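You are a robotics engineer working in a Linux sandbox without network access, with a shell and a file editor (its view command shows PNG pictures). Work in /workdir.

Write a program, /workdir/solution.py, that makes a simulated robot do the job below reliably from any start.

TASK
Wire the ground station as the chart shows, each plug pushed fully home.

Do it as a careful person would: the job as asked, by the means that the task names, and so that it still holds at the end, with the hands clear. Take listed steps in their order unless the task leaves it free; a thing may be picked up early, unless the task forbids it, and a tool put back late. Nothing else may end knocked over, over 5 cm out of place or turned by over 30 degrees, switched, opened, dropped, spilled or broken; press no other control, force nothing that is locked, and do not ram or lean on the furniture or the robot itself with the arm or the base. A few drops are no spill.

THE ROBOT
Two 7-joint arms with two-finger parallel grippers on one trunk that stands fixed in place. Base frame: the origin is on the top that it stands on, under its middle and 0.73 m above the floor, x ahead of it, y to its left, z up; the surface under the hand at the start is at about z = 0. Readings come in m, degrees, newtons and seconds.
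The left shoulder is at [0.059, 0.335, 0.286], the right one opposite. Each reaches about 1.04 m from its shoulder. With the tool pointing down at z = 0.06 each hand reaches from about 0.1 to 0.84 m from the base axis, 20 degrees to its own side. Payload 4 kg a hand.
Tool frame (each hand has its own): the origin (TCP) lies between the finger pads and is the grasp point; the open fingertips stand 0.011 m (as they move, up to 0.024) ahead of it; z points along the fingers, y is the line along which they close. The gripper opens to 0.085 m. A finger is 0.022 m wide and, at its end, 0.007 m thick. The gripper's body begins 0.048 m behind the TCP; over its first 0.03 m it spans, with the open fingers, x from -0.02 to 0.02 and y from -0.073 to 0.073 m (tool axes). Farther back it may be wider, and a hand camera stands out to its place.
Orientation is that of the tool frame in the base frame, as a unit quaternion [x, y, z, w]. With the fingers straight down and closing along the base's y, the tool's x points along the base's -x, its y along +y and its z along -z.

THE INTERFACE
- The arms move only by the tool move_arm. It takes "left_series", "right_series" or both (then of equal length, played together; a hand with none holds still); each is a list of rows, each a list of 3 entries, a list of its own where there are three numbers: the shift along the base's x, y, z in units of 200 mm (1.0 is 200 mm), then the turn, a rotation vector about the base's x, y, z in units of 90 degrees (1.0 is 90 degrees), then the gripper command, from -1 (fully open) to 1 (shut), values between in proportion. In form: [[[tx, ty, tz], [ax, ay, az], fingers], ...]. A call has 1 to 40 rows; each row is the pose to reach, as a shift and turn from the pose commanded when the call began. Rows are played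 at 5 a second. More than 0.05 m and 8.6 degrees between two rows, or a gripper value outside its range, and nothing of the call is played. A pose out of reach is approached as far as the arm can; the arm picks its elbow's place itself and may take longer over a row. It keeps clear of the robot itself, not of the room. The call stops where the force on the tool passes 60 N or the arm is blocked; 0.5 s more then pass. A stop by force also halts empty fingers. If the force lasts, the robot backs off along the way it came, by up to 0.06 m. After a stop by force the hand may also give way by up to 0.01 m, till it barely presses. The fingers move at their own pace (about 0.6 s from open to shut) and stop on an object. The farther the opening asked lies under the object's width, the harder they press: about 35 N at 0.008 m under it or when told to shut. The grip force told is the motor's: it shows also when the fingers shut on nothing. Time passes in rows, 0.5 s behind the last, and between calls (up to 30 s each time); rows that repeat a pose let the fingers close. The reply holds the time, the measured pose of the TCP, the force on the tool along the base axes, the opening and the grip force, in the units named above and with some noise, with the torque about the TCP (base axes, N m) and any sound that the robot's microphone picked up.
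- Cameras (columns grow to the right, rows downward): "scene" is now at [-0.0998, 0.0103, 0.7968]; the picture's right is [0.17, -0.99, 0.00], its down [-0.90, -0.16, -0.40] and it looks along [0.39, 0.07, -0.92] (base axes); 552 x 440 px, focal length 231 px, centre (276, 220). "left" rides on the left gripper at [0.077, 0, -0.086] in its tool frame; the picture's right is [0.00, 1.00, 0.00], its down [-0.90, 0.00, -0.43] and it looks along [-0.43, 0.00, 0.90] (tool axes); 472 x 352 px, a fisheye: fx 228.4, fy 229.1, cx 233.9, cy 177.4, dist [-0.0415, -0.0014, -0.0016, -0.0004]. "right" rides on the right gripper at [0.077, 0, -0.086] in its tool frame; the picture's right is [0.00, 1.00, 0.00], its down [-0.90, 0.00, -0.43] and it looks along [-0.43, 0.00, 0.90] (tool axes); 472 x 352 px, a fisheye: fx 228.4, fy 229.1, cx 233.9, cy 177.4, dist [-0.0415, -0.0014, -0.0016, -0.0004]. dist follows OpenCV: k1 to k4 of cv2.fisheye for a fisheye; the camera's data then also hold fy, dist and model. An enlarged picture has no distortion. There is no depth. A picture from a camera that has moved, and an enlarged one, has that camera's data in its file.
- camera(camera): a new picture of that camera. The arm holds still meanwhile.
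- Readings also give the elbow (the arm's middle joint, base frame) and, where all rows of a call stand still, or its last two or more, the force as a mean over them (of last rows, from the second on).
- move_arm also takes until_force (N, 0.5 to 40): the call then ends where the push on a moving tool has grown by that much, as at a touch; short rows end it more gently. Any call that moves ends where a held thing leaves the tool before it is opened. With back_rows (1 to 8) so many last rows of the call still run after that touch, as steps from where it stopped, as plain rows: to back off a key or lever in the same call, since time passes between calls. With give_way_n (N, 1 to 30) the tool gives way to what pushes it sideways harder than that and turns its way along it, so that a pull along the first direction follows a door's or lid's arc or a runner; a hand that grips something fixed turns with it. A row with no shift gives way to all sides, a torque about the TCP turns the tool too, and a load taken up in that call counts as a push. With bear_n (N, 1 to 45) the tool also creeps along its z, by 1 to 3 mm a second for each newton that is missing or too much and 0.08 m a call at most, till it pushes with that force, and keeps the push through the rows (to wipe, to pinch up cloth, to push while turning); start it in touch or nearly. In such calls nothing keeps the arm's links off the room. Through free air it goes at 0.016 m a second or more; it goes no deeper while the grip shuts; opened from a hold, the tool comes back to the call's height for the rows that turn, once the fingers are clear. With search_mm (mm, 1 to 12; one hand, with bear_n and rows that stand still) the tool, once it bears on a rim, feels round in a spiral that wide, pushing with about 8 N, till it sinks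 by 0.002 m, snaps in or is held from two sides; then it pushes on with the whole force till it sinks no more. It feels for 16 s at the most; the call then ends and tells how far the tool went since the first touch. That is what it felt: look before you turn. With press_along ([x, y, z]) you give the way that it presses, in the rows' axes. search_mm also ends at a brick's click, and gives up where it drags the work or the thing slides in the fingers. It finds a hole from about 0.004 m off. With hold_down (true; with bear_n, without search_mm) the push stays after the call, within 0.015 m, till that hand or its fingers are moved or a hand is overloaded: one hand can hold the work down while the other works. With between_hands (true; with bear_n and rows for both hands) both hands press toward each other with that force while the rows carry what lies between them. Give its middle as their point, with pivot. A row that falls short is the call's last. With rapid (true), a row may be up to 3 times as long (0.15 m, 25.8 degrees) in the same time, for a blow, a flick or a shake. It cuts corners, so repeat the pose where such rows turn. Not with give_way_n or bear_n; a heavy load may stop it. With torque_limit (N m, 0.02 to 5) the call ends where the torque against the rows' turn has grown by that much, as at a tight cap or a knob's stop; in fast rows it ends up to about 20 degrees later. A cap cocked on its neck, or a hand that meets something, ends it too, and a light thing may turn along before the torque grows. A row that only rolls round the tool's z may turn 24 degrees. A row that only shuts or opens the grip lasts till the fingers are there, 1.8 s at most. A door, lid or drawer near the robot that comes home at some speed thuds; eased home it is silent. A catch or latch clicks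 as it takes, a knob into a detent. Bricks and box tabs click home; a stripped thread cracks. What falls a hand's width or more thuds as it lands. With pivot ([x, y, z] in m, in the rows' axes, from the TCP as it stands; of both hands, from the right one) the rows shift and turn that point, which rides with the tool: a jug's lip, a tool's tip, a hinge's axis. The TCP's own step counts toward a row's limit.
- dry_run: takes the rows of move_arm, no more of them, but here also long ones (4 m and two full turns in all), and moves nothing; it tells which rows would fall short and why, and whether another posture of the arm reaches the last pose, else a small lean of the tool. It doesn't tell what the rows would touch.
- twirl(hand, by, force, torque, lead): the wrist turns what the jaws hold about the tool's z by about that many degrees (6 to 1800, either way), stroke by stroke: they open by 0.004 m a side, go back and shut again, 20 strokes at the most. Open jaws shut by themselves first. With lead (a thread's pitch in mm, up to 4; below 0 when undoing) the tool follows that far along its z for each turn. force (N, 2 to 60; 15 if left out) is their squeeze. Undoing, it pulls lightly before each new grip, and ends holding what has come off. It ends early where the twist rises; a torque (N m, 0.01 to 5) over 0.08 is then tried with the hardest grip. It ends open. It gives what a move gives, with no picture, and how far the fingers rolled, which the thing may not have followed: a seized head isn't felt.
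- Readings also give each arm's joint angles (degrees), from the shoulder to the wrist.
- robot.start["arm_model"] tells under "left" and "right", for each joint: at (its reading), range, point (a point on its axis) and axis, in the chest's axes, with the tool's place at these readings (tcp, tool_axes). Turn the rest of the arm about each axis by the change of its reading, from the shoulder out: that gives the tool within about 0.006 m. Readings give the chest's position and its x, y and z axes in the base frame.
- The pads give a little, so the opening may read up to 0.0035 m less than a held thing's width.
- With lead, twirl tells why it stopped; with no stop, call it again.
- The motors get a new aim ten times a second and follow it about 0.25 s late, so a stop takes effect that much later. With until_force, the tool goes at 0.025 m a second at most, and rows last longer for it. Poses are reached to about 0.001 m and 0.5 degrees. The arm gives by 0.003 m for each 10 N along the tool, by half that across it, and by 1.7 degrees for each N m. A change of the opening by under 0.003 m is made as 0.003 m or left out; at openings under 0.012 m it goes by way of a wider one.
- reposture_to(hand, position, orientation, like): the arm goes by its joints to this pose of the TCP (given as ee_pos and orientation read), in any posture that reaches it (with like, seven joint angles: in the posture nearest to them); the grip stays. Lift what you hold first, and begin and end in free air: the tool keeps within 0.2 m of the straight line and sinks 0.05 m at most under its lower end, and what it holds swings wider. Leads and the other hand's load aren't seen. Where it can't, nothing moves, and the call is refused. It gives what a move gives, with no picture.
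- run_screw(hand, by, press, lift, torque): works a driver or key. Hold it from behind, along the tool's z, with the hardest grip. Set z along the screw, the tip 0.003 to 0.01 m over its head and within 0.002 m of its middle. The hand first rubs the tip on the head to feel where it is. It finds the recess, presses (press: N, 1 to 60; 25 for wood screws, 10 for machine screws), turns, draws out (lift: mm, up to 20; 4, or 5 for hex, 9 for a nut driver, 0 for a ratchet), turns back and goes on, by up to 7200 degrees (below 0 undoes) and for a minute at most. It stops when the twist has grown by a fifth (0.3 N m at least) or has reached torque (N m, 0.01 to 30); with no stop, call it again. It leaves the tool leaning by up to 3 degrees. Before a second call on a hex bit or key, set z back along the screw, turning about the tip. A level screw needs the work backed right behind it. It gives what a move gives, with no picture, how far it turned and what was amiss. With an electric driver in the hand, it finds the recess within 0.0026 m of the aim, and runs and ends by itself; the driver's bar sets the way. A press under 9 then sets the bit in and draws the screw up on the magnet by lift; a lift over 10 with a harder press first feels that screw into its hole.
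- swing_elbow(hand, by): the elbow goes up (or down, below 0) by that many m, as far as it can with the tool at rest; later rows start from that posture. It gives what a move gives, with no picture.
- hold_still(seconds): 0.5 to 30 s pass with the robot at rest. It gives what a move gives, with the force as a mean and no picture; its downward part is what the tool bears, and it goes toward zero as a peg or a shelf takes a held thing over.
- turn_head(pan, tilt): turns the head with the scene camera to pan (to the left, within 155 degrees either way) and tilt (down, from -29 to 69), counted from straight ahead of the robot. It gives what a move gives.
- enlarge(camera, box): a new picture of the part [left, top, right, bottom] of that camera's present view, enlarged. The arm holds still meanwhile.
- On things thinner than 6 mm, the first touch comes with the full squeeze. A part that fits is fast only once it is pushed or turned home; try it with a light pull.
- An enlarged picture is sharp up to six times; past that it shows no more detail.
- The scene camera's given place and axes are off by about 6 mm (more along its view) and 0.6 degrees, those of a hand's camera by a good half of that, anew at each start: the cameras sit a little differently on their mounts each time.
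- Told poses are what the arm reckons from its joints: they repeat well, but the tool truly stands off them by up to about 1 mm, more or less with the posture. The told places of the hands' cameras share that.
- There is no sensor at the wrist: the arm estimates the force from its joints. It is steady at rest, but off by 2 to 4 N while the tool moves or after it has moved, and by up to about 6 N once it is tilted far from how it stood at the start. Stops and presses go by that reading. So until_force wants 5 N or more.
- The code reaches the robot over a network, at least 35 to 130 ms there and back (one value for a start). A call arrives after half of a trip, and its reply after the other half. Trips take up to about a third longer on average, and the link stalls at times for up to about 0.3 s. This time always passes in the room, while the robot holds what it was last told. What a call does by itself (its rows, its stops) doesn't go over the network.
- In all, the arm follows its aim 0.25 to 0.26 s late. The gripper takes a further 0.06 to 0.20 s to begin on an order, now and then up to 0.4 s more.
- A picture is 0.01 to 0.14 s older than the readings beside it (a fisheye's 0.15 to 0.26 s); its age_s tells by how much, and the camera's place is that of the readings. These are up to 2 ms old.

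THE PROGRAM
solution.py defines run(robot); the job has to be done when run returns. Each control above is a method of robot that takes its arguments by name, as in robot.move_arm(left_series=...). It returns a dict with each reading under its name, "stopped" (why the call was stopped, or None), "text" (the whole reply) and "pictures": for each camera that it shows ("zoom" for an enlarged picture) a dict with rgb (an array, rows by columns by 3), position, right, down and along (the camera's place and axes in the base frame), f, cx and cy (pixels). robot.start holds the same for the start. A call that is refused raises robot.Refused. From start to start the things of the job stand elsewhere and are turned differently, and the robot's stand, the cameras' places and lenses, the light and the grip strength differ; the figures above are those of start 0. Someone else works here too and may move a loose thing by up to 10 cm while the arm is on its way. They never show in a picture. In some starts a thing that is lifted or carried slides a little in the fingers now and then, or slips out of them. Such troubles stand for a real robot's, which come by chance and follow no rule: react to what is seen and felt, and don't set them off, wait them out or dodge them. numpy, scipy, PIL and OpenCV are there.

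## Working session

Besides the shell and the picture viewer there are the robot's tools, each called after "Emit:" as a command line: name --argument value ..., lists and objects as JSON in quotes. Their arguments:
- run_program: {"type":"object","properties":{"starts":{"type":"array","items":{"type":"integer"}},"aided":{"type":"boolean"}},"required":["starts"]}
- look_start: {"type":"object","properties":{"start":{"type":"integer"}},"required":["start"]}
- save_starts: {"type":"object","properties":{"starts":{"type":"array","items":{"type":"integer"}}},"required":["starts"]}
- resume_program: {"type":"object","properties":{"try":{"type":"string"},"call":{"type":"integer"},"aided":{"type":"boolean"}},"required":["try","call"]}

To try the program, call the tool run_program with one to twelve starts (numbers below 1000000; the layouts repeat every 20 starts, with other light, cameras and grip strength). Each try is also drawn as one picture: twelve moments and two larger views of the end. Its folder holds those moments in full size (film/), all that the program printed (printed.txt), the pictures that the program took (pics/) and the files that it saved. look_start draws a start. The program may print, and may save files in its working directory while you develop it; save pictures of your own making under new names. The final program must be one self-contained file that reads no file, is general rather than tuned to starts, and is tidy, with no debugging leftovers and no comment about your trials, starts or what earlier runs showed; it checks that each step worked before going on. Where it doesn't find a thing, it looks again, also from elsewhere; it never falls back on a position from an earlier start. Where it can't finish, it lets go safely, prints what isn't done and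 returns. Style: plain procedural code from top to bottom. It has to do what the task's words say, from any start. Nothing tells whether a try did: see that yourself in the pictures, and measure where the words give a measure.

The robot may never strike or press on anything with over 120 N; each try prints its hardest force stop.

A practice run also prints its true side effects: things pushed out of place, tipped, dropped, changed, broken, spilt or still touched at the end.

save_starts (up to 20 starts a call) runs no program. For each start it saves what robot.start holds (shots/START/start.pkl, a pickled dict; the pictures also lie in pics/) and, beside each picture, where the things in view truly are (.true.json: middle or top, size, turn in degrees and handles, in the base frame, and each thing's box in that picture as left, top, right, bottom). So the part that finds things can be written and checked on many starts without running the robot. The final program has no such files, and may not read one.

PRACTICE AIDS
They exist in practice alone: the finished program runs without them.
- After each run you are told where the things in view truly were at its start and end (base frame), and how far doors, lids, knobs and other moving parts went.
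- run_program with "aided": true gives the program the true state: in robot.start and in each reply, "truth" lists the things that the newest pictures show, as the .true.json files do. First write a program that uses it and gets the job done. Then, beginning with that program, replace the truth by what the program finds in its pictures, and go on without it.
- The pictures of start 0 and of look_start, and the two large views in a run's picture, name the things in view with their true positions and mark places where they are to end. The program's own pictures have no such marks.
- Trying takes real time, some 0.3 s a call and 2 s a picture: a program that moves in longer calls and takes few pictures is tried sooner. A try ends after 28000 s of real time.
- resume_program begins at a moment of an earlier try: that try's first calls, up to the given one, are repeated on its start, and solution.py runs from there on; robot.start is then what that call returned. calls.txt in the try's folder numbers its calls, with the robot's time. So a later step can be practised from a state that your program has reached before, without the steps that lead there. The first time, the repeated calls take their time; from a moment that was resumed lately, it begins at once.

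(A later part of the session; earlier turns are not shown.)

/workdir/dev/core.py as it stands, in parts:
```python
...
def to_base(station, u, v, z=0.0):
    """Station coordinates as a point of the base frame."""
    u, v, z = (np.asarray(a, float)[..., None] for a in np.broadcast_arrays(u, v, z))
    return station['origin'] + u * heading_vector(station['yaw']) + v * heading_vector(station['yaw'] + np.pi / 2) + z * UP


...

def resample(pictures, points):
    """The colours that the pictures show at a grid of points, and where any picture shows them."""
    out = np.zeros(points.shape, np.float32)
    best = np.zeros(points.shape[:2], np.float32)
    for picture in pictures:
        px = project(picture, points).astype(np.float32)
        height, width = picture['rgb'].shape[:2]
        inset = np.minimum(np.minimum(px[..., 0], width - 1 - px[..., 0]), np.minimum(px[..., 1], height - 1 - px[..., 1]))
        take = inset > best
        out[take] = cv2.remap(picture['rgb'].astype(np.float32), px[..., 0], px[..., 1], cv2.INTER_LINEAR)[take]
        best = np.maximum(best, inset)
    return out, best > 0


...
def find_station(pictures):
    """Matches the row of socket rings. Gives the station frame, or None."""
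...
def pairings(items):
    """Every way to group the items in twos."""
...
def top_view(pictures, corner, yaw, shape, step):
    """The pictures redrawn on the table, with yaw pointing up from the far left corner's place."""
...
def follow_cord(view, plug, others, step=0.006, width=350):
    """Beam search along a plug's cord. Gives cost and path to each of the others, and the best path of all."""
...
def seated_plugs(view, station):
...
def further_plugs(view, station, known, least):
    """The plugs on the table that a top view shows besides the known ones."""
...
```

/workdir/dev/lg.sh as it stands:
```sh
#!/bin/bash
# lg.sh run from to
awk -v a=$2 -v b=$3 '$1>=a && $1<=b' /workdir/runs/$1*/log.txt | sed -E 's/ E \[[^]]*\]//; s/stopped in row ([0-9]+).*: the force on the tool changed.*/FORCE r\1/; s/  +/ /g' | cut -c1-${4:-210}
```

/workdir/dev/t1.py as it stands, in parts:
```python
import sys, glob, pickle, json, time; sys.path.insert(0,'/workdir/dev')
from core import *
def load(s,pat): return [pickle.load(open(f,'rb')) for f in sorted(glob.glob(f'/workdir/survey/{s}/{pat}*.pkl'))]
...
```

View /workdir/tmp/b.png

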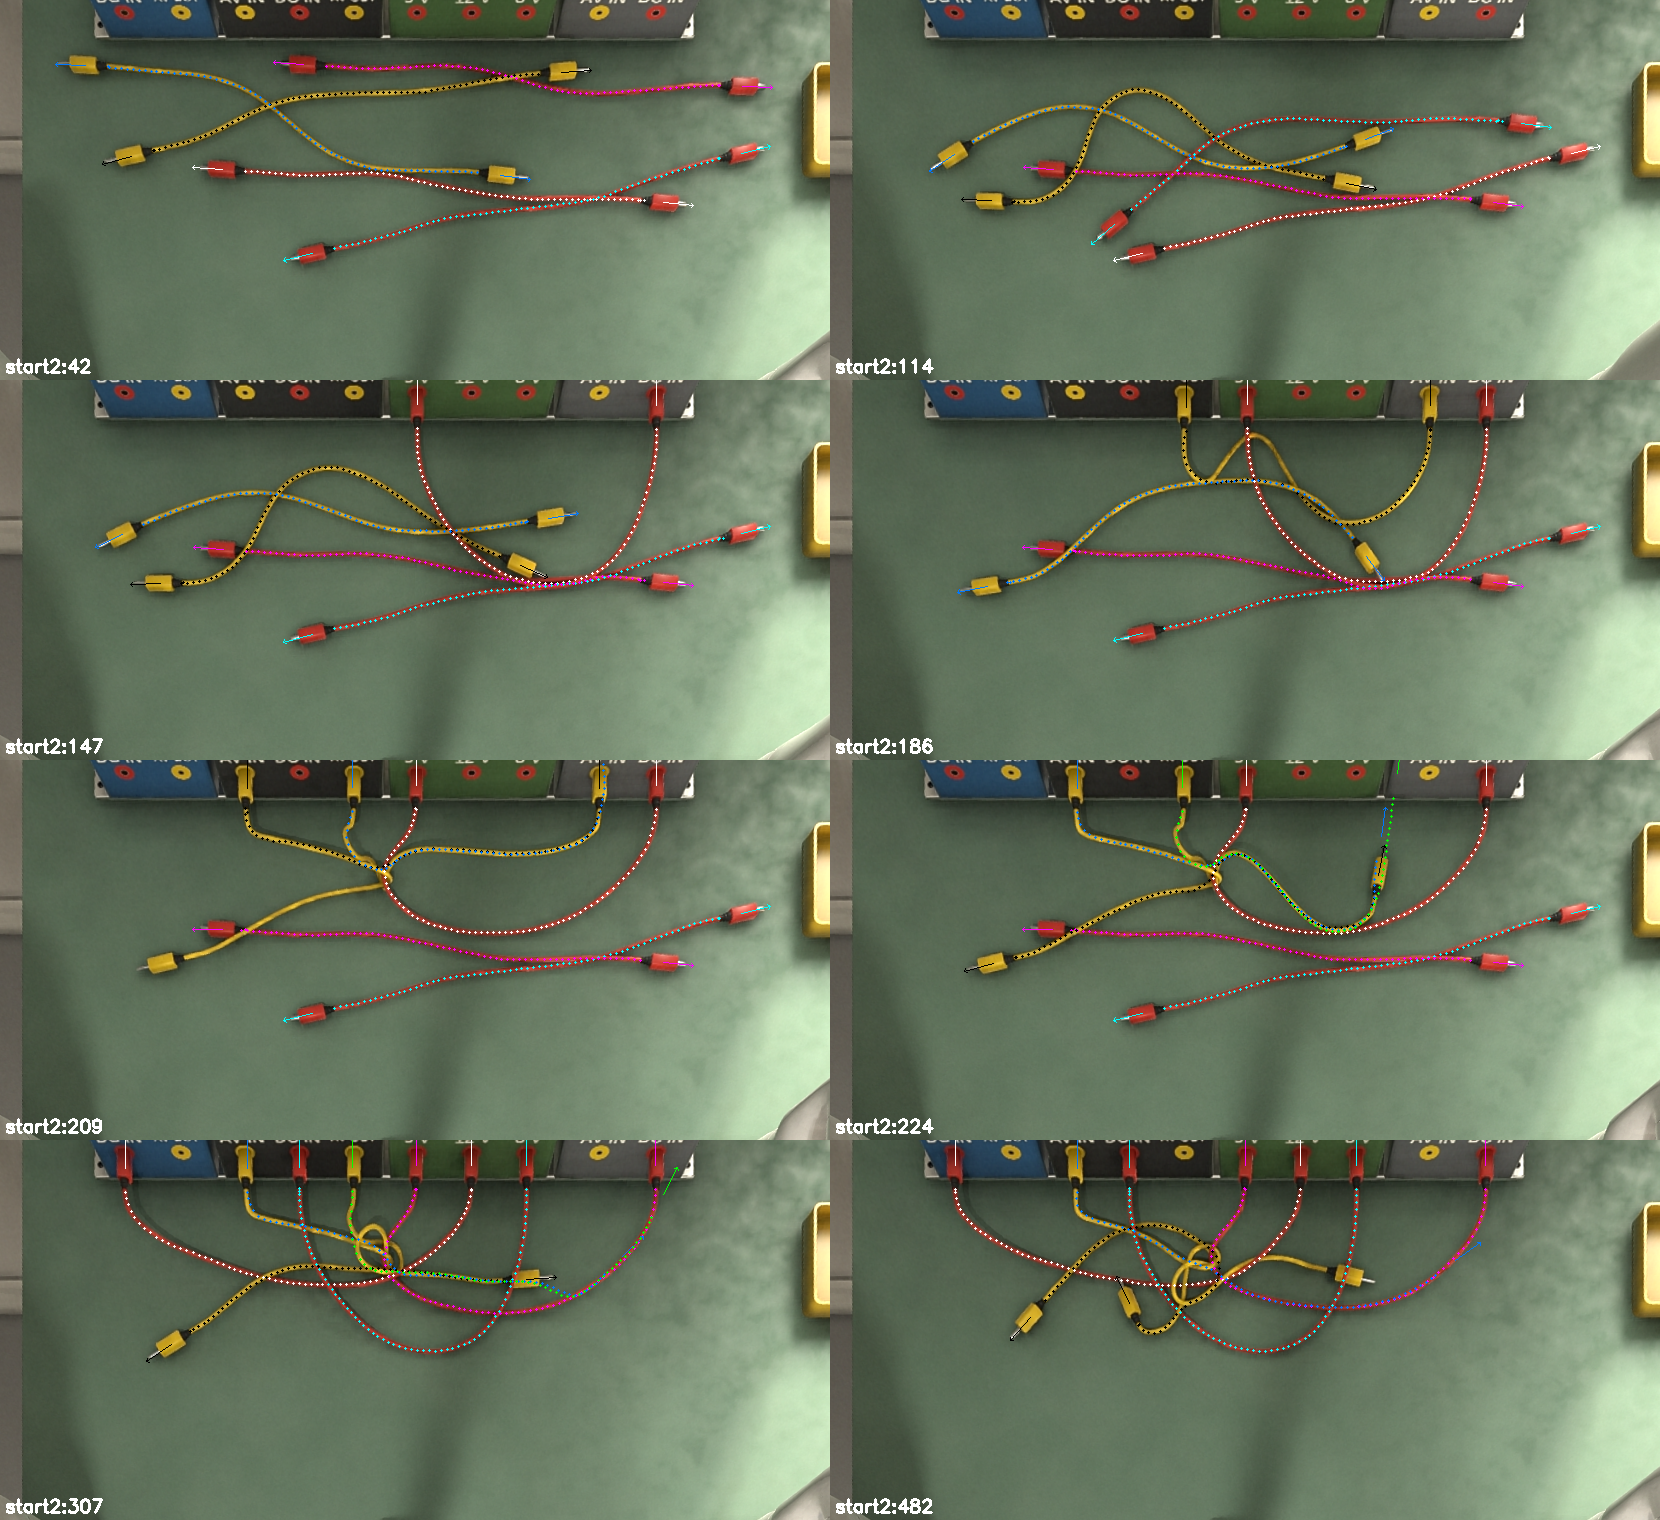

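View /workdir/tmp/a.png

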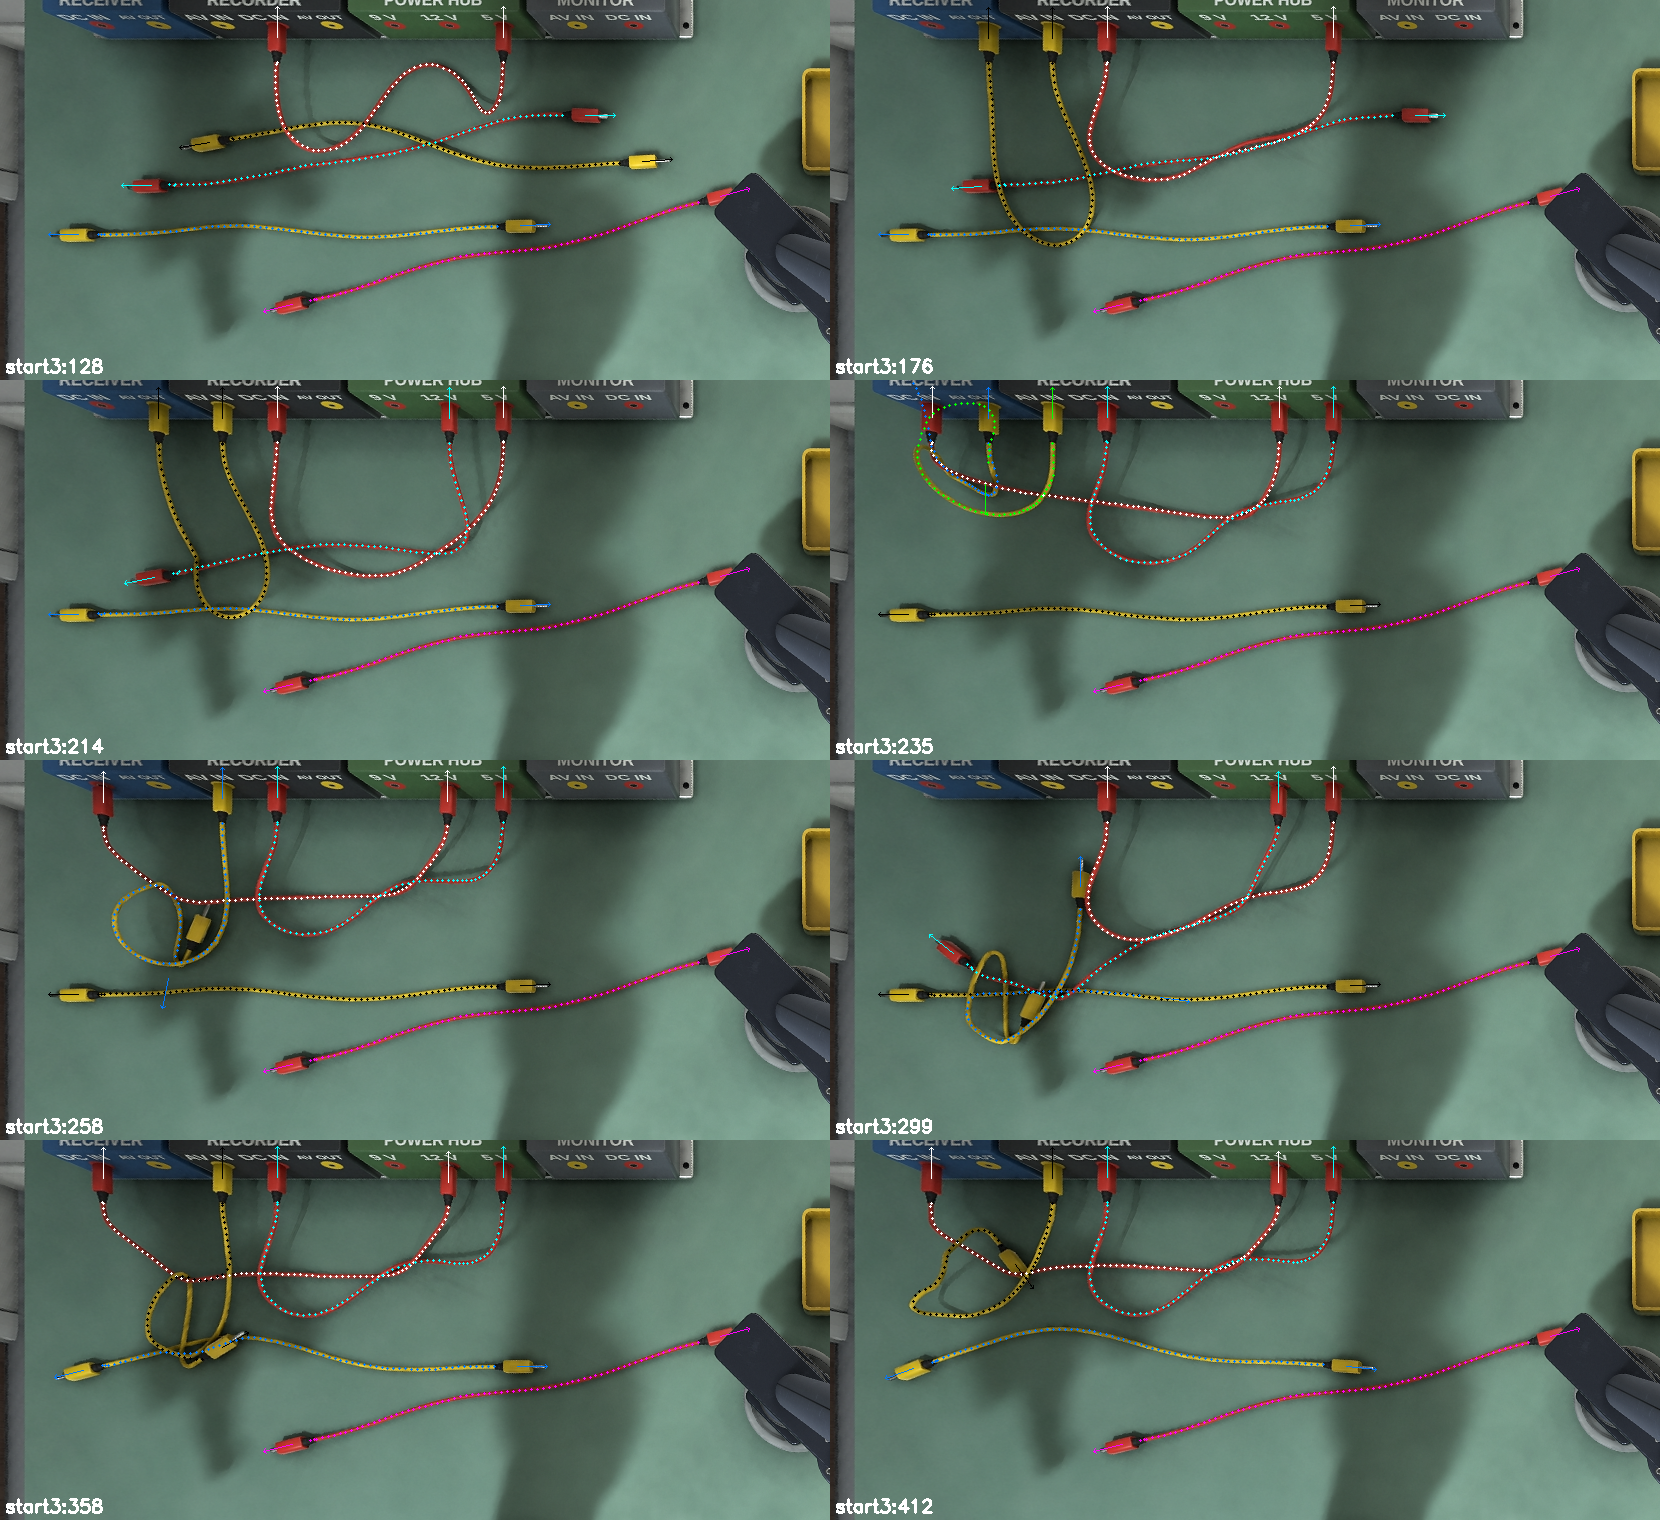

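```bash
cd /workdir; dev/lg.sh 015_start2 170 200 170 | grep -v "LOOK\|true"; echo; dev/lg.sh 015_start2 487 496 200 | grep -v "LOOK\|true"; echo; dev/lg.sh 015_start3 134 147 170 | grep -v "LOOK\|true"; echo; dev/lg.sh 015_start3 402 421 190 | grep -v "LOOK\|true"
```

```text
 170 309.4 > r 3 [0.3683, -0.1844, 0.0265] F [0.9, -0.7, -1.2] w 0.0119 J [11, 36, -17, 126, 28, 21, 47] 1.9s
 170 309.4 = True
 170 309.4 plug_in []
 171 313.4 > r 17 [0.4183, -0.1925, 0.0626] F [0.2, -0.7, 0.9] w 0.0119 J [-9, 40, -43, 116, 44, 40, 116] 10.3s
 172 313.4 HOLD prior [-6. -0. 20.5] (array([-4.4, 0. , 20.3]), 'pitch 1.5 slide 1.6')
 173 314.8 > r 3 [0.4378, -0.1917, 0.0619] F [0.2, -0.1, -1.7] w 0.0119 J [-9, 43, -44, 110, 42, 45, 120] 2.7s
 173 314.8 push_home [right 8 False]
 174 316.8 > r 14 {'until_force': 20} [0.4431, -0.1912, 0.063] F [0.1, -0.5, 0.0] w 0.0119 J [-10, 44, -45, 109, 41, 47, 122] FORCE r7
 174 316.8 = False
 175 318.6 > r 6 [0.4214, -0.1931, 0.0615] F [-0.9, -0.2, -0.3] w 0.0119 J [-10, 41, -44, 115, 43, 41, 118] 3.9s
 176 318.6 HOLD prior [-6. -0. 20.5] (array([-4.1, 0. , 20.2]), 'pitch 2.0 slide 1.9')
 177 319.9 > r 3 [0.4377, -0.1921, 0.0628] F [-0.7, -0.4, 2.7] w 0.0119 J [-10, 43, -45, 110, 42, 45, 120] 2.3s
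 177 319.9 push_home [right 8 True]
 178 321.6 > r 14 {'until_force': 7} [0.4445, -0.191, 0.0633] F [-2.2, -0.2, -0.7] w 0.0119 J [-10, 44, -45, 109, 41, 46, 121] FORCE r5
 179 324.4 > r 3 {'bear_n': 20, 'search_mm': 5} [0.4515, -0.1913, 0.0643] F [1.3, -1.1, -0.4] w 0.0119 J [-11, 46, -46, 105, 39, 50, 125] [[0.0065, -0.0003, 0.0011]] stop
 180 326.9 > r 11 {'until_force': 30} [0.4579, -0.1915, 0.0629] F [-0.9, -0.5, -0.8] w 0.0119 J [-11, 48, -46, 102, 38, 53, 127] snap FORCE r9
 180 326.9 = True
 181 328.5 > r 3 [0.4579, -0.1915, 0.0628] F [0.7, -1.0, -0.2] w 0.0208 J [-11, 48, -46, 102, 38, 53, 127] 1.7s
 182 330.0 > r 4 [0.4641, -0.1911, 0.1179] F [0.4, 0.1, -0.9] w 0.0208 J [-13, 43, -50, 98, 34, 61, 131] 0.9s
 183 330.0 SIGHT r S8 d [ 0. -0.4] turn 0 score 0.81
 183 330.0 = True
 184 334.3 > r 17 [0.2817, -0.5362, 0.2198] F [-0.9, -1.4, 0.6] w 0.0208 J [-70, 7, -29, 117, 4, 56, 116] 2.7s
 187 334.3 STEP Y (-137,-145,-144;0.75) right tips 1.8 open 21 lean 0 run None to 2 cost 2.02 3.5s
 187 334.3 take []
 188 344.1 > r 17 [0.3411, -0.1322, 0.0807] F [1.2, -0.5, -0.4] w 0.0208 J [15, 29, -26, 122, 23, 33, -22] 2.9s
 189 344.1 SIGHT r d [-1.4 -1.5] turn -1 score 0.88
 190 345.6 > r 3 [0.3406, -0.1344, 0.0427] F [-0.4, -0.1, -0.2] w 0.0208 J [19, 34, -20, 125, 27, 24, -27] 1.0s
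 191 347.4 > r 6 {'until_force': 8} [0.3411, -0.1343, 0.026] F [-0.3, 0.2, 0.5] w 0.0208 J [21, 36, -18, 125, 29, 21, -28] 1.2s
 192 349.0 > r 3 [0.3412, -0.1343, 0.026] F [-0.1, 0.3, 0.5] w 0.0119 J [21, 36, -18, 125, 29, 21, -28] 2.0s
 192 349.0 = True
 192 349.0 plug_in []
 193 354.7 > r 25 [0.4189, 0.1451, 0.0619] F [-0.1, -1.7, -0.1] w 0.0119 J [29, 64, -55, 70, 52, 70, 95] 14.4s
 194 354.7 HOLD prior [-6.6 -0. 20. ] (array([-5.9, 0. , 19.6]), 'pitch 4.0 slide 0.7')
 195 356.0 > r 3 [0.4375, 0.1454, 0.0619] F [0.8, -0.2, -0.2] w 0.0119 J [28, 67, -57, 62, 49, 75, 102] 3.2s
 195 356.0 push_home [right 2 False]
 196 358.6 > r 14 {'until_force': 20} [0.4499, 0.1469, 0.0633] F [0.8, 1.1, -0.3] w 0.0119 J [28, 69, -57, 58, 50, 77, 104] FORCE r10
 197 361.3 > r 11 {'until_force': 30} [0.4554, 0.1472, 0.0621] F [-0.1, -0.1, 0.6] w 0.0119 J [29, 70, -57, 55, 49, 79, 107] snap FORCE r10
 197 361.3 = True
 198 363.1 > r 3 [0.4554, 0.1472, 0.0621] F [0.2, -0.6, 0.5] w 0.0208 J [29, 70, -57, 55, 49, 79, 107] 2.0s
 199 364.5 > r 4 [0.4607, 0.1479, 0.1171] F [0.0, -0.3, 0.8] w 0.0208 J [30, 66, -58, 50, 46, 85, 109] 1.1s
 200 364.5 SIGHT r S2 d [-0.4 0. ] turn 2 score 0.79
 200 364.5 = True

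 487 907.5 > l 6 {'until_force': 8} [0.3372, 0.1968, 0.0267] F [0.9, 3.2, 1.2] w 0.0208 J [170, -41, 135, 133, 64, 30, -46] 1.3s
 488 909.1 > l 3 [0.3372, 0.1969, 0.0267] F [1.2, 3.3, 1.2] w 0.0168 J [170, -41, 136, 134, 65, 29, -47] 1.6s
 489 910.7 > l 3 [0.3372, 0.1969, 0.0266] F [1.3, 3.2, 1.4] w 0.0211 J [170, -41, 136, 134, 65, 29, -47] 2.2s
 490 912.2 > l 4 [0.3365, 0.1967, 0.0809] F [1.5, 1.4, 1.5] w 0.0211 J [160, -35, 122, 131, 51, 39, -35] 1.0s
 490 912.2 = False
 491 915.6 > l 14 [0.2819, 0.5361, 0.2202] F [0.3, 1.6, 0.2] w 0.0211 J [76, -52, 70, 119, 48, 85, 57] 1.9s
 492 919.2 > l 0 [0.2826, 0.5361, 0.2201] F [1.4, 1.1, 0.8] w 0.0211 J [90, -6, 133, 119, 6, 56, 117] 2.1s
 494 919.2 plugs_from_above [-0.2346 0.2554 [{score=0.6569 colour=0 heading=0.0001237 socket=0 centre=[0.462 0.2616 0.042 ]} {score=0.5773 colour=1 heading=0.0001237 socket=2 centre=[0.4591 0.1456 0.0
 496 930.8 > r 28 [0.2004, 0.2652, 0.1701] F [1.0, -0.5, 0.5] w 0.0208 J [66, 50, -25, 58, 19, 75, -87] 4.0s

 134 185.8 > l 3 [0.4979, 0.3274, 0.0261] F [-0.3, -1.4, 0.3] w 0.012 J [28, 47, 42, 109, 133, -42, -13] 1.3s
 134 185.8 = True
 134 185.8 plug_in []
 135 190.2 > l 19 [0.5498, 0.3108, 0.0628] F [0.6, 0.4, -0.5] w 0.012 J [17, 42, 24, 97, 157, -45, 61] 11.2s
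 136 190.2 HOLD prior [-5.9 0. 20.1] (array([-4.9, 0. , 20. ]), 'pitch 0.5 slide 1.0')
 137 191.5 > l 3 [0.5628, 0.2987, 0.0615] F [-0.5, -0.8, -0.5] w 0.012 J [18, 44, 24, 93, 157, -48, 60] 2.2s
 137 191.5 push_home [left 1 False]
 138 193.6 > l 14 {'until_force': 20} [0.5664, 0.2942, 0.0625] F [-1.1, -0.7, 0.6] w 0.012 J [19, 44, 24, 91, 157, -49, 59] FORCE r7
 138 193.6 = False
 139 195.4 > l 6 [0.5512, 0.3113, 0.0617] F [0.0, -1.8, 0.6] w 0.012 J [17, 42, 24, 96, 157, -45, 62] 3.6s
 140 195.4 HOLD prior [-5.9 0. 20.1] (array([-5.1, 0. , 20. ]), 'pitch 0.5 slide 0.8')
 141 196.8 > l 3 [0.5626, 0.2984, 0.062] F [0.5, -0.7, -0.9] w 0.012 J [19, 44, 24, 93, 157, -47, 60] 2.1s
 141 196.8 push_home [left 1 True]
 142 198.5 > l 14 {'until_force': 7} [0.5686, 0.2915, 0.0625] F [1.3, -3.0, -0.3] w 0.012 J [19, 44, 24, 92, 157, -48, 59] FORCE r6
 143 201.5 > l 3 {'bear_n': 20, 'search_mm': 5} [0.5727, 0.2875, 0.0638] F [-0.2, 0.8, -0.7] w 0.012 J [21, 46, 26, 88, 158, -53, 56] [[0.0047, -0.0047, 0.0011]] stopped 
 144 204.2 > l 11 {'until_force': 30} [0.577, 0.2834, 0.0621] F [0.2, -0.3, -1.0] w 0.012 J [23, 49, 30, 84, 156, -58, 56] snap FORCE r10
 144 204.2 = True
 145 206.1 > l 3 [0.577, 0.2834, 0.0621] F [0.1, -0.9, 0.2] w 0.0208 J [23, 49, 30, 84, 156, -58, 56] 2.3s
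 146 207.5 > l 4 [0.5812, 0.2807, 0.1172] F [1.2, -1.3, 0.3] w 0.0208 J [24, 45, 32, 80, 158, -65, 54] 1.1s
 147 207.5 SIGHT l S1 d [ 0.4 -0. ] turn 0 score 0.85
 147 207.5 = True

 402 570.8 STEP Y (-83,203,-141;0.65) left tips 0.8 open 14 lean 0 run 0.114 to [-248. 354.] cost 2.64 2.2s
 402 570.8 take []
 403 581.4 > l 26 [0.579, 0.4171, 0.0808] F [-0.1, -1.4, 0.0] w 0.0144 J [6, 45, 27, 88, 155, -53, 135] 4.3s
 404 581.4 = False
 405 587.4 > l 26 [0.2818, 0.5353, 0.2195] F [-0.7, -0.1, -0.6] w 0.0144 J [27, 26, 95, 119, 151, -66, 19] 4.1s
 406 590.0 > l 0 [0.2821, 0.5356, 0.2197] F [0.0, -0.5, -0.6] w 0.0144 J [0, 6, 48, 119, 174, -56, -11] 1.7s
 413 590.0 STEP Y (-84,203,-144;0.64) left tips 0.8 open 14 lean 0 run 0.114 to [-246. 351.] cost 2.55 2.4s
 413 590.0 take []
 414 600.0 > l 25 [0.5771, 0.4129, 0.0804] F [-0.2, 0.3, 0.9] w 0.0144 J [5, 44, 24, 89, 158, -51, 130] 3.9s
 415 600.0 = False
 416 605.9 > l 25 [0.2826, 0.5355, 0.22] F [1.3, 0.3, -1.5] w 0.0144 J [27, 22, 92, 119, 154, -63, 14] 4.3s
 417 607.4 > l 0 [0.2825, 0.5352, 0.2197] F [0.4, -1.7, -1.7] w 0.0144 J [22, 11, 76, 119, 166, -58, -1] 1.2s
```

```bash
cd /workdir; cat > dev/t5.py <<'E'
"""trace costs of all complete pairings per look"""
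import sys, glob, pickle; sys.path.insert(0,'/workdir/dev')
from core import *
import t1
def report(name, pics, st):
    view = top_view(pics, to_base(st, 0.1, 0.44, 0.004), st['yaw'], (520, 940), 0.001)
    plugs = seated_plugs(view, st); plugs += further_plugs(view, st, plugs, 0.45)
    out = name
    for c in (0, 1):
        P = [p for p in plugs if p['colour'] == c]
        T = [follow_cord(view, p, P) for p in P]
        L = {}
        for i, j in itertools.combinations(range(len(P)), 2):
            b = sorted((T[i][0][j][0], T[j][0][i][0])); L[i, j] = min(np.mean(b), b[0] + 4)
        nm = lambda k: 'S%d' % P[k]['socket'] if P[k]['socket'] is not None else chr(97 + k)
        if len(P) % 2: out += ' | odd %s' % np.round([p['score'] for p in P], 2); continue
        R = sorted(pairings(list(range(len(P)))), key=lambda g: sum(L[p] for p in g))[:2]
        out += ' | ' + ' >> '.join(' '.join('%s%s:%.0f' % (nm(i), nm(j), min(L[i, j], 99)) for i, j in g) for g in R)
    print(out, flush=True)
if sys.argv[1] == 'survey':
    for s in range(20):
        pics = t1.load(s, 'table'); report(str(s), pics, find_station(pics))
else:
    for f in sorted(glob.glob('/workdir/runs/%s*/*look.pkl' % sys.argv[1]))[:int(sys.argv[2])]:
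        d = pickle.load(open(f, 'rb')); report(f[-12:-9], d['pictures'], d['station'])
E
(python dev/t5.py survey > tmp/o1.txt &  python dev/t5.py 015_start2 13 > tmp/o2.txt; python dev/t5.py 015_start3 11 >> tmp/o2.txt; wait); cat tmp/o1.txt tmp/o2.txt
```

```text
0 | ab:1 cd:1 ef:1 >> ab:1 cf:99 de:99 | ac:2 bd:2 >> ad:99 bc:99
1 | ad:2 be:2 cf:2 >> ab:99 cf:2 de:99 | odd [0.79 0.72 0.71 0.65 0.5 ]
2 | ae:3 bd:2 cf:4 >> ad:22 be:99 cf:4 | odd [0.81 0.79 0.78 0.78 0.5 ]
3 | af:3 be:4 cd:4 >> af:3 bd:84 ce:99 | ac:4 bd:4 >> ab:99 cd:99
4 | ab:2 cf:1 de:1 >> ab:2 ce:5 df:6 | ac:6 bd:1 ef:77 >> ab:99 cd:78 ef:77
5 | ad:2 be:1 cf:2 >> ac:99 be:1 df:99 | ad:2 bc:2 >> ac:18 bd:11
6 | ad:1 be:1 cf:2 >> ab:99 cf:2 de:78 | ac:1 bd:1 >> ab:99 cd:99
7 | ab:3 cf:3 de:3 >> ab:3 cd:61 ef:77 | ac:5 bd:6 >> ad:99 bc:99
8 | af:6 be:5 cd:5 >> ad:99 be:5 cf:59 | ad:8 bc:8 >> ac:99 bd:99
9 | ad:1 bf:1 ce:1 >> af:99 bd:99 ce:1 | ad:1 bc:2 >> ab:99 cd:73
10 | ad:2 be:3 cf:3 >> ac:78 be:3 df:99 | ac:3 bd:3 ef:99 >> ab:99 cd:99 ef:99
11 | ad:2 be:2 cf:2 >> ad:2 bf:99 ce:99 | ad:2 bc:2 >> ac:99 bd:99
12 | af:4 bd:4 ce:4 >> af:4 bc:99 de:99 | odd [0.77 0.74 0.74 0.73 0.51]
13 | ad:1 be:5 cf:1 >> ac:99 be:5 df:99 | odd [0.77 0.76 0.74 0.67 0.46]
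14 | ab:3 cf:3 de:3 >> ae:99 bd:99 cf:3 | odd [0.79 0.78 0.7  0.63 0.47]
15 | ae:1 bd:1 cf:2 >> ac:99 bd:1 ef:99 | ab:2 cd:2 >> ac:99 bd:99
16 | ad:4 bf:4 ce:8 >> ad:4 be:38 cf:99 | odd [0.78 0.77 0.69 0.67 0.48]
17 | af:1 bd:1 ce:1 >> af:1 bc:99 de:99 | odd [0.77 0.69 0.63 0.61 0.46]
18 | ad:3 be:3 cf:4 >> ac:99 be:3 df:99 | ad:6 bc:7 >> ab:99 cd:99
19 | ac:4 bd:5 ef:4 >> ac:4 bf:93 de:99 | odd [0.75 0.75 0.74 0.73 0.46]
042 | ad:2 be:2 cf:3 >> ae:99 bd:22 cf:3 | odd [0.78 0.77 0.75 0.75 0.49]
056 | ad:2 bf:2 ce:4 >> ad:2 be:99 cf:5 | odd [0.77 0.77 0.75 0.72 0.49]
069 | ad:2 bf:2 ce:4 >> ad:2 be:99 cf:5 | odd [0.77 0.76 0.75 0.71 0.49]
084 | ad:2 bf:3 ce:3 >> ae:11 bf:3 cd:17 | odd [0.77 0.75 0.75 0.72 0.49]
099 | ad:5 bf:3 ce:2 >> ae:9 bf:3 cd:18 | odd [0.77 0.75 0.74 0.71 0.49]
114 | af:3 be:2 cd:2 >> af:3 bc:16 de:9 | odd [0.78 0.76 0.76 0.72 0.49]
130 | S9b:2 cf:2 de:2 >> S9c:3 bf:1 de:2 | odd [0.78 0.77 0.76 0.75 0.49]
147 | S5f:2 S9c:2 de:2 >> S5S9:3 cf:2 de:2 | odd [0.77 0.77 0.77 0.74 0.49]
164 | S5e:2 S9c:2 df:1 >> S5S9:2 ce:2 df:1 | odd [0.51 0.78 0.76 0.76 0.49]
186 | S5e:2 S9c:2 df:1 >> S5S9:2 ce:2 df:1 | odd [0.54 0.63 0.77 0.75 0.49]
209 | S5S9:5 ce:2 df:2 >> S5S9:5 cd:22 ef:99 | odd [0.58 0.56 0.63 0.78 0.49]
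224 | S5S9:6 ce:2 df:2 >> S5S9:6 cd:22 ef:99 | odd [0.57 0.56 0.78 0.7  0.49]
241 | S5S9:6 S6e:2 df:2 >> S5e:99 S6S9:24 df:2 | odd [0.56 0.56 0.76 0.67 0.49]
052 | ae:3 bf:2 cd:2 >> ad:99 bf:2 ce:99 | ac:2 bd:3 >> ab:99 cd:99
069 | ae:3 bf:2 cd:2 >> ad:79 bf:2 ce:93 | ac:2 bd:3 >> ab:99 cd:99
087 | ae:3 bd:2 cf:2 >> ad:12 be:18 cf:2 | ac:2 bd:3 >> ab:99 cd:99
107 | S3d:4 be:3 cf:2 >> S3b:6 cf:2 de:4 | ad:6 bc:2 >> ab:99 cd:99
128 | S3S7:12 ce:3 df:2 >> S3c:9 S7e:9 df:2 | ad:4 bc:2 >> ab:99 cd:99
155 | S3S7:4 ce:2 df:2 >> S3c:4 S7e:5 df:2 | S1c:4 bd:2 >> S1b:99 cd:99
176 | S3S7:4 ce:2 df:2 >> S3c:3 S7e:4 df:2 | S1S2:3 cd:2 >> S1c:99 S2d:18
197 | S3S7:2 S6e:5 df:2 >> S3S6:5 S7e:3 df:2 | S1S2:3 cd:2 >> S1c:99 S2d:17
214 | S3S7:3 S6e:5 df:2 >> S3S6:5 S7e:3 df:2 | S1S2:7 cd:2 >> S1c:18 S2d:17
235 | S0S6:7 S3S7:4 ef:2 >> S0S7:12 S3S6:12 ef:2 | S1S2:64 cd:2 >> S1c:99 S2d:99
258 | S0S6:6 S3S7:5 ef:2 >> S0S7:13 S3S6:16 ef:2 | S2d:46 bc:2 >> S2c:99 bd:99
```

```bash
cd /workdir; grep -E "> l [0-9]+ .*\[0\.28[0-9]*, 0\.53" runs/015_start2/log.txt | sed -E 's/.*^//; s/^ *([0-9]+).*> l ([0-9]+) .* J (\[[^]]*\]) E (\[[^]]*\]).*/\1 r\2 \3 \4/' | tr -d ',' | paste - - | head -20; python - <<'E'
import pickle
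s=pickle.load(open('/workdir/shots/0/start.pkl','rb'))
m=s['arm_model']['left']
print([j['range'] for j in m['joints']] if 'joints' in m else m)
E
grep -h "stopped\|short" runs/015_start*/log.txt | grep -v "force on the tool changed" | sed -E 's/.*(stopped|dry)/\1/' | cut -c1-150 | sed -E 's/[0-9.]+/N/g' | sort | uniq -c | sort -rn | head; dev/lg.sh 015_start3 262 299 230 | grep "pop\|STEP\|shift" 
```

```text
7 r16 [-38 5 5 118 0 56 121] [0.09 0.36 0.71]	15 r3 [-38 5 5 118 0 56 121] [0.09 0.36 0.71]
26 r24 [-22 5 23 118 -2 56 124] [0.1 0.35 0.7]	53 r17 [67 -28 87 119 31 65 83] [-0.01 0.51 0.66]
54 r0 [69 -13 104 119 15 57 104] [0.04 0.42 0.7]	161 r17 [77 -55 68 119 49 88 54] [-0.01 0.67 0.53]
162 r0 [70 -13 105 119 14 57 105] [0.04 0.42 0.7]	252 r14 [72 -44 76 119 44 78 64] [-0.02 0.61 0.59]
253 r0 [80 -8 120 119 9 56 112] [0.07 0.39 0.7]	269 r16 [66 -25 89 120 29 63 87] [-0.0 0.5 0.67]
270 r0 [86 -6 128 119 6 55 117] [0.07 0.38 0.7]	318 r14 [78 -55 67 119 50 89 53] [-0.0 0.67 0.53]
319 r0 [73 -10 111 119 12 57 108] [0.05 0.41 0.7]	332 r13 [76 -52 70 119 48 86 56] [-0.01 0.65 0.54]
333 r0 [70 -13 104 119 15 58 104] [0.04 0.42 0.7]	346 r14 [77 -55 68 120 50 88 54] [-0.0 0.67 0.53]
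347 r0 [70 -12 105 120 15 57 105] [0.04 0.42 0.7]	360 r15 [82 -62 62 119 52 97 46] [0.02 0.7 0.48]
361 r0 [66 -20 94 119 24 60 93] [0.01 0.47 0.68]	374 r14 [82 -63 62 119 52 98 47] [0.02 0.7 0.48]
375 r0 [67 -21 95 119 24 61 93] [0.02 0.47 0.68]	388 r13 [77 -54 68 119 49 88 54] [-0.0 0.67 0.53]
389 r0 [73 -11 110 119 12 56 108] [0.05 0.41 0.7]	402 r14 [75 -52 70 119 48 85 57] [-0.01 0.65 0.55]
403 r0 [80 -8 121 119 8 56 113] [0.07 0.39 0.7]	416 r13 [75 -51 71 119 47 84 58] [-0.01 0.64 0.56]
417 r0 [73 -11 110 119 12 56 108] [0.05 0.41 0.7]	430 r14 [76 -52 70 119 48 85 57] [-0.01 0.65 0.55]
431 r0 [86 -7 128 119 7 56 115] [0.07 0.38 0.7]	444 r13 [75 -49 72 119 47 83 59] [-0.01 0.64 0.56]
445 r0 [85 -7 127 119 7 56 115] [0.07 0.38 0.7]	458 r14 [75 -50 72 119 47 83 59] [-0.01 0.64 0.56]
459 r0 [81 -8 121 119 8 56 113] [0.07 0.39 0.7]	473 r17 [77 -54 68 119 49 88 54] [-0.0 0.66 0.54]
474 r0 [72 -11 109 119 12 57 107] [0.05 0.41 0.7]	491 r14 [76 -52 70 119 48 85 57] [-0.01 0.65 0.55]
492 r0 [90 -6 133 119 6 56 117] [0.08 0.38 0.7]	524 r14 [75 -50 71 119 47 84 58] [-0.01 0.65 0.56]
525 r0 [75 -9 114 119 10 56 111] [0.06 0.4 0.7]	
{'at': [-16.09, 31.62, -51.85, 84.91, 25.2, 75.67, 142.13], 'range': [[-175.0, 175.0], [-126.0, 126.0], [-175.0, 175.0], [2.0, 145.0], [-175.0, 175.0], [-117.0, 117.0], [-175.0, 175.0]], 'point': [[0.06, 0.33, -0.1283], [0.0585, 0.3352, 0.0], [0.1627, 0.3719, 0.1792], [0.2657, 0.3974, 0.361], [0.4222, 0.2686, 0.3121], [0.5031, 0.2054, 0.2859], [0.5031, 0.2053, 0.1185]], 'axis': [[0.0, 0.0, -1.0], [-0.2771, 0.9608, 0.0], [0.5037, 0.1453, 0.8516], [0.4723, 0.7791, -0.4123], [0.7652, -0.5945, -0.2471], [0.6136, 0.7896, 0.0003], [0.0006, -0.0001, -1.0]], 'slides': [False, False, False, False, False, False, False], 'tcp': [0.5032, 0.2053, -0.0236], 'tool_axes':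 [[-1.0, -0.0003, -0.0006], [-0.0003, 1.0, -0.0001], [0.0006, -0.0001, -1.0]]}
      6 dry left hand would fall short: row N, N, N, N, N, N, N, N (row N: joint N at its end (N is at the shoulder); short by N m and N degree
      2 dry left hand would fall short: row N, N, N, N, N, N, N, N, N, N, N, N (row N: joint N at its end (N is at the shoulder); short by N m a
      2 dry left hand would fall short: row N, N, N, N, N, N, N, N (row N: joint N, N at its end (N is at the shoulder); short by N m and N deg
      1 stopped in row N (right hand): the held thing left the tool; the commanded pose is now the measured one Ns
      1 stopped in row N (right hand): it sank and bears again, or is held from two sides; the commanded pose is now t Ns
      1 stopped in row N (left hand): it sank and bears again, or is held from two sides; the commanded pose is now th Ns
      1 dry left hand would fall short: row N, N, N, N, N, N, N, N, N, N, N, N (row N: joint N at its end (N is at the shoulder); short by N m 
      1 dry left hand would fall short: row N, N, N, N, N, N, N, N (row N: joint N, N at its end (N is at the shoulder); short by N m and N de
      1 dry left hand would fall short: row N, N, N, N, N, N, N, N (row N: joint N at its end (N is at the shoulder); short by N m and N degre
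      1 dry left hand would fall short: row N, N, N, N, N, N, N (row N: joint N, N, N, N at its end (N is at the shoulder); short by N m and N d
 277 395.2 STEP Y (-177,216,170;0.00) left tips 0.8 open 14 lean 0 run 0.018000000000000002 to [-197. 211.] cost 0.92 0.4s
 282 403.8 shift []
 286 409.5 > l 6 {'until_force': 8} [0.4478, 0.436, 0.0256] F [-0.4, -2.1, -0.4] w 0.0028 J [15, 45, 44, 115, 132, -39, -72] pop, pop 5.6s
```

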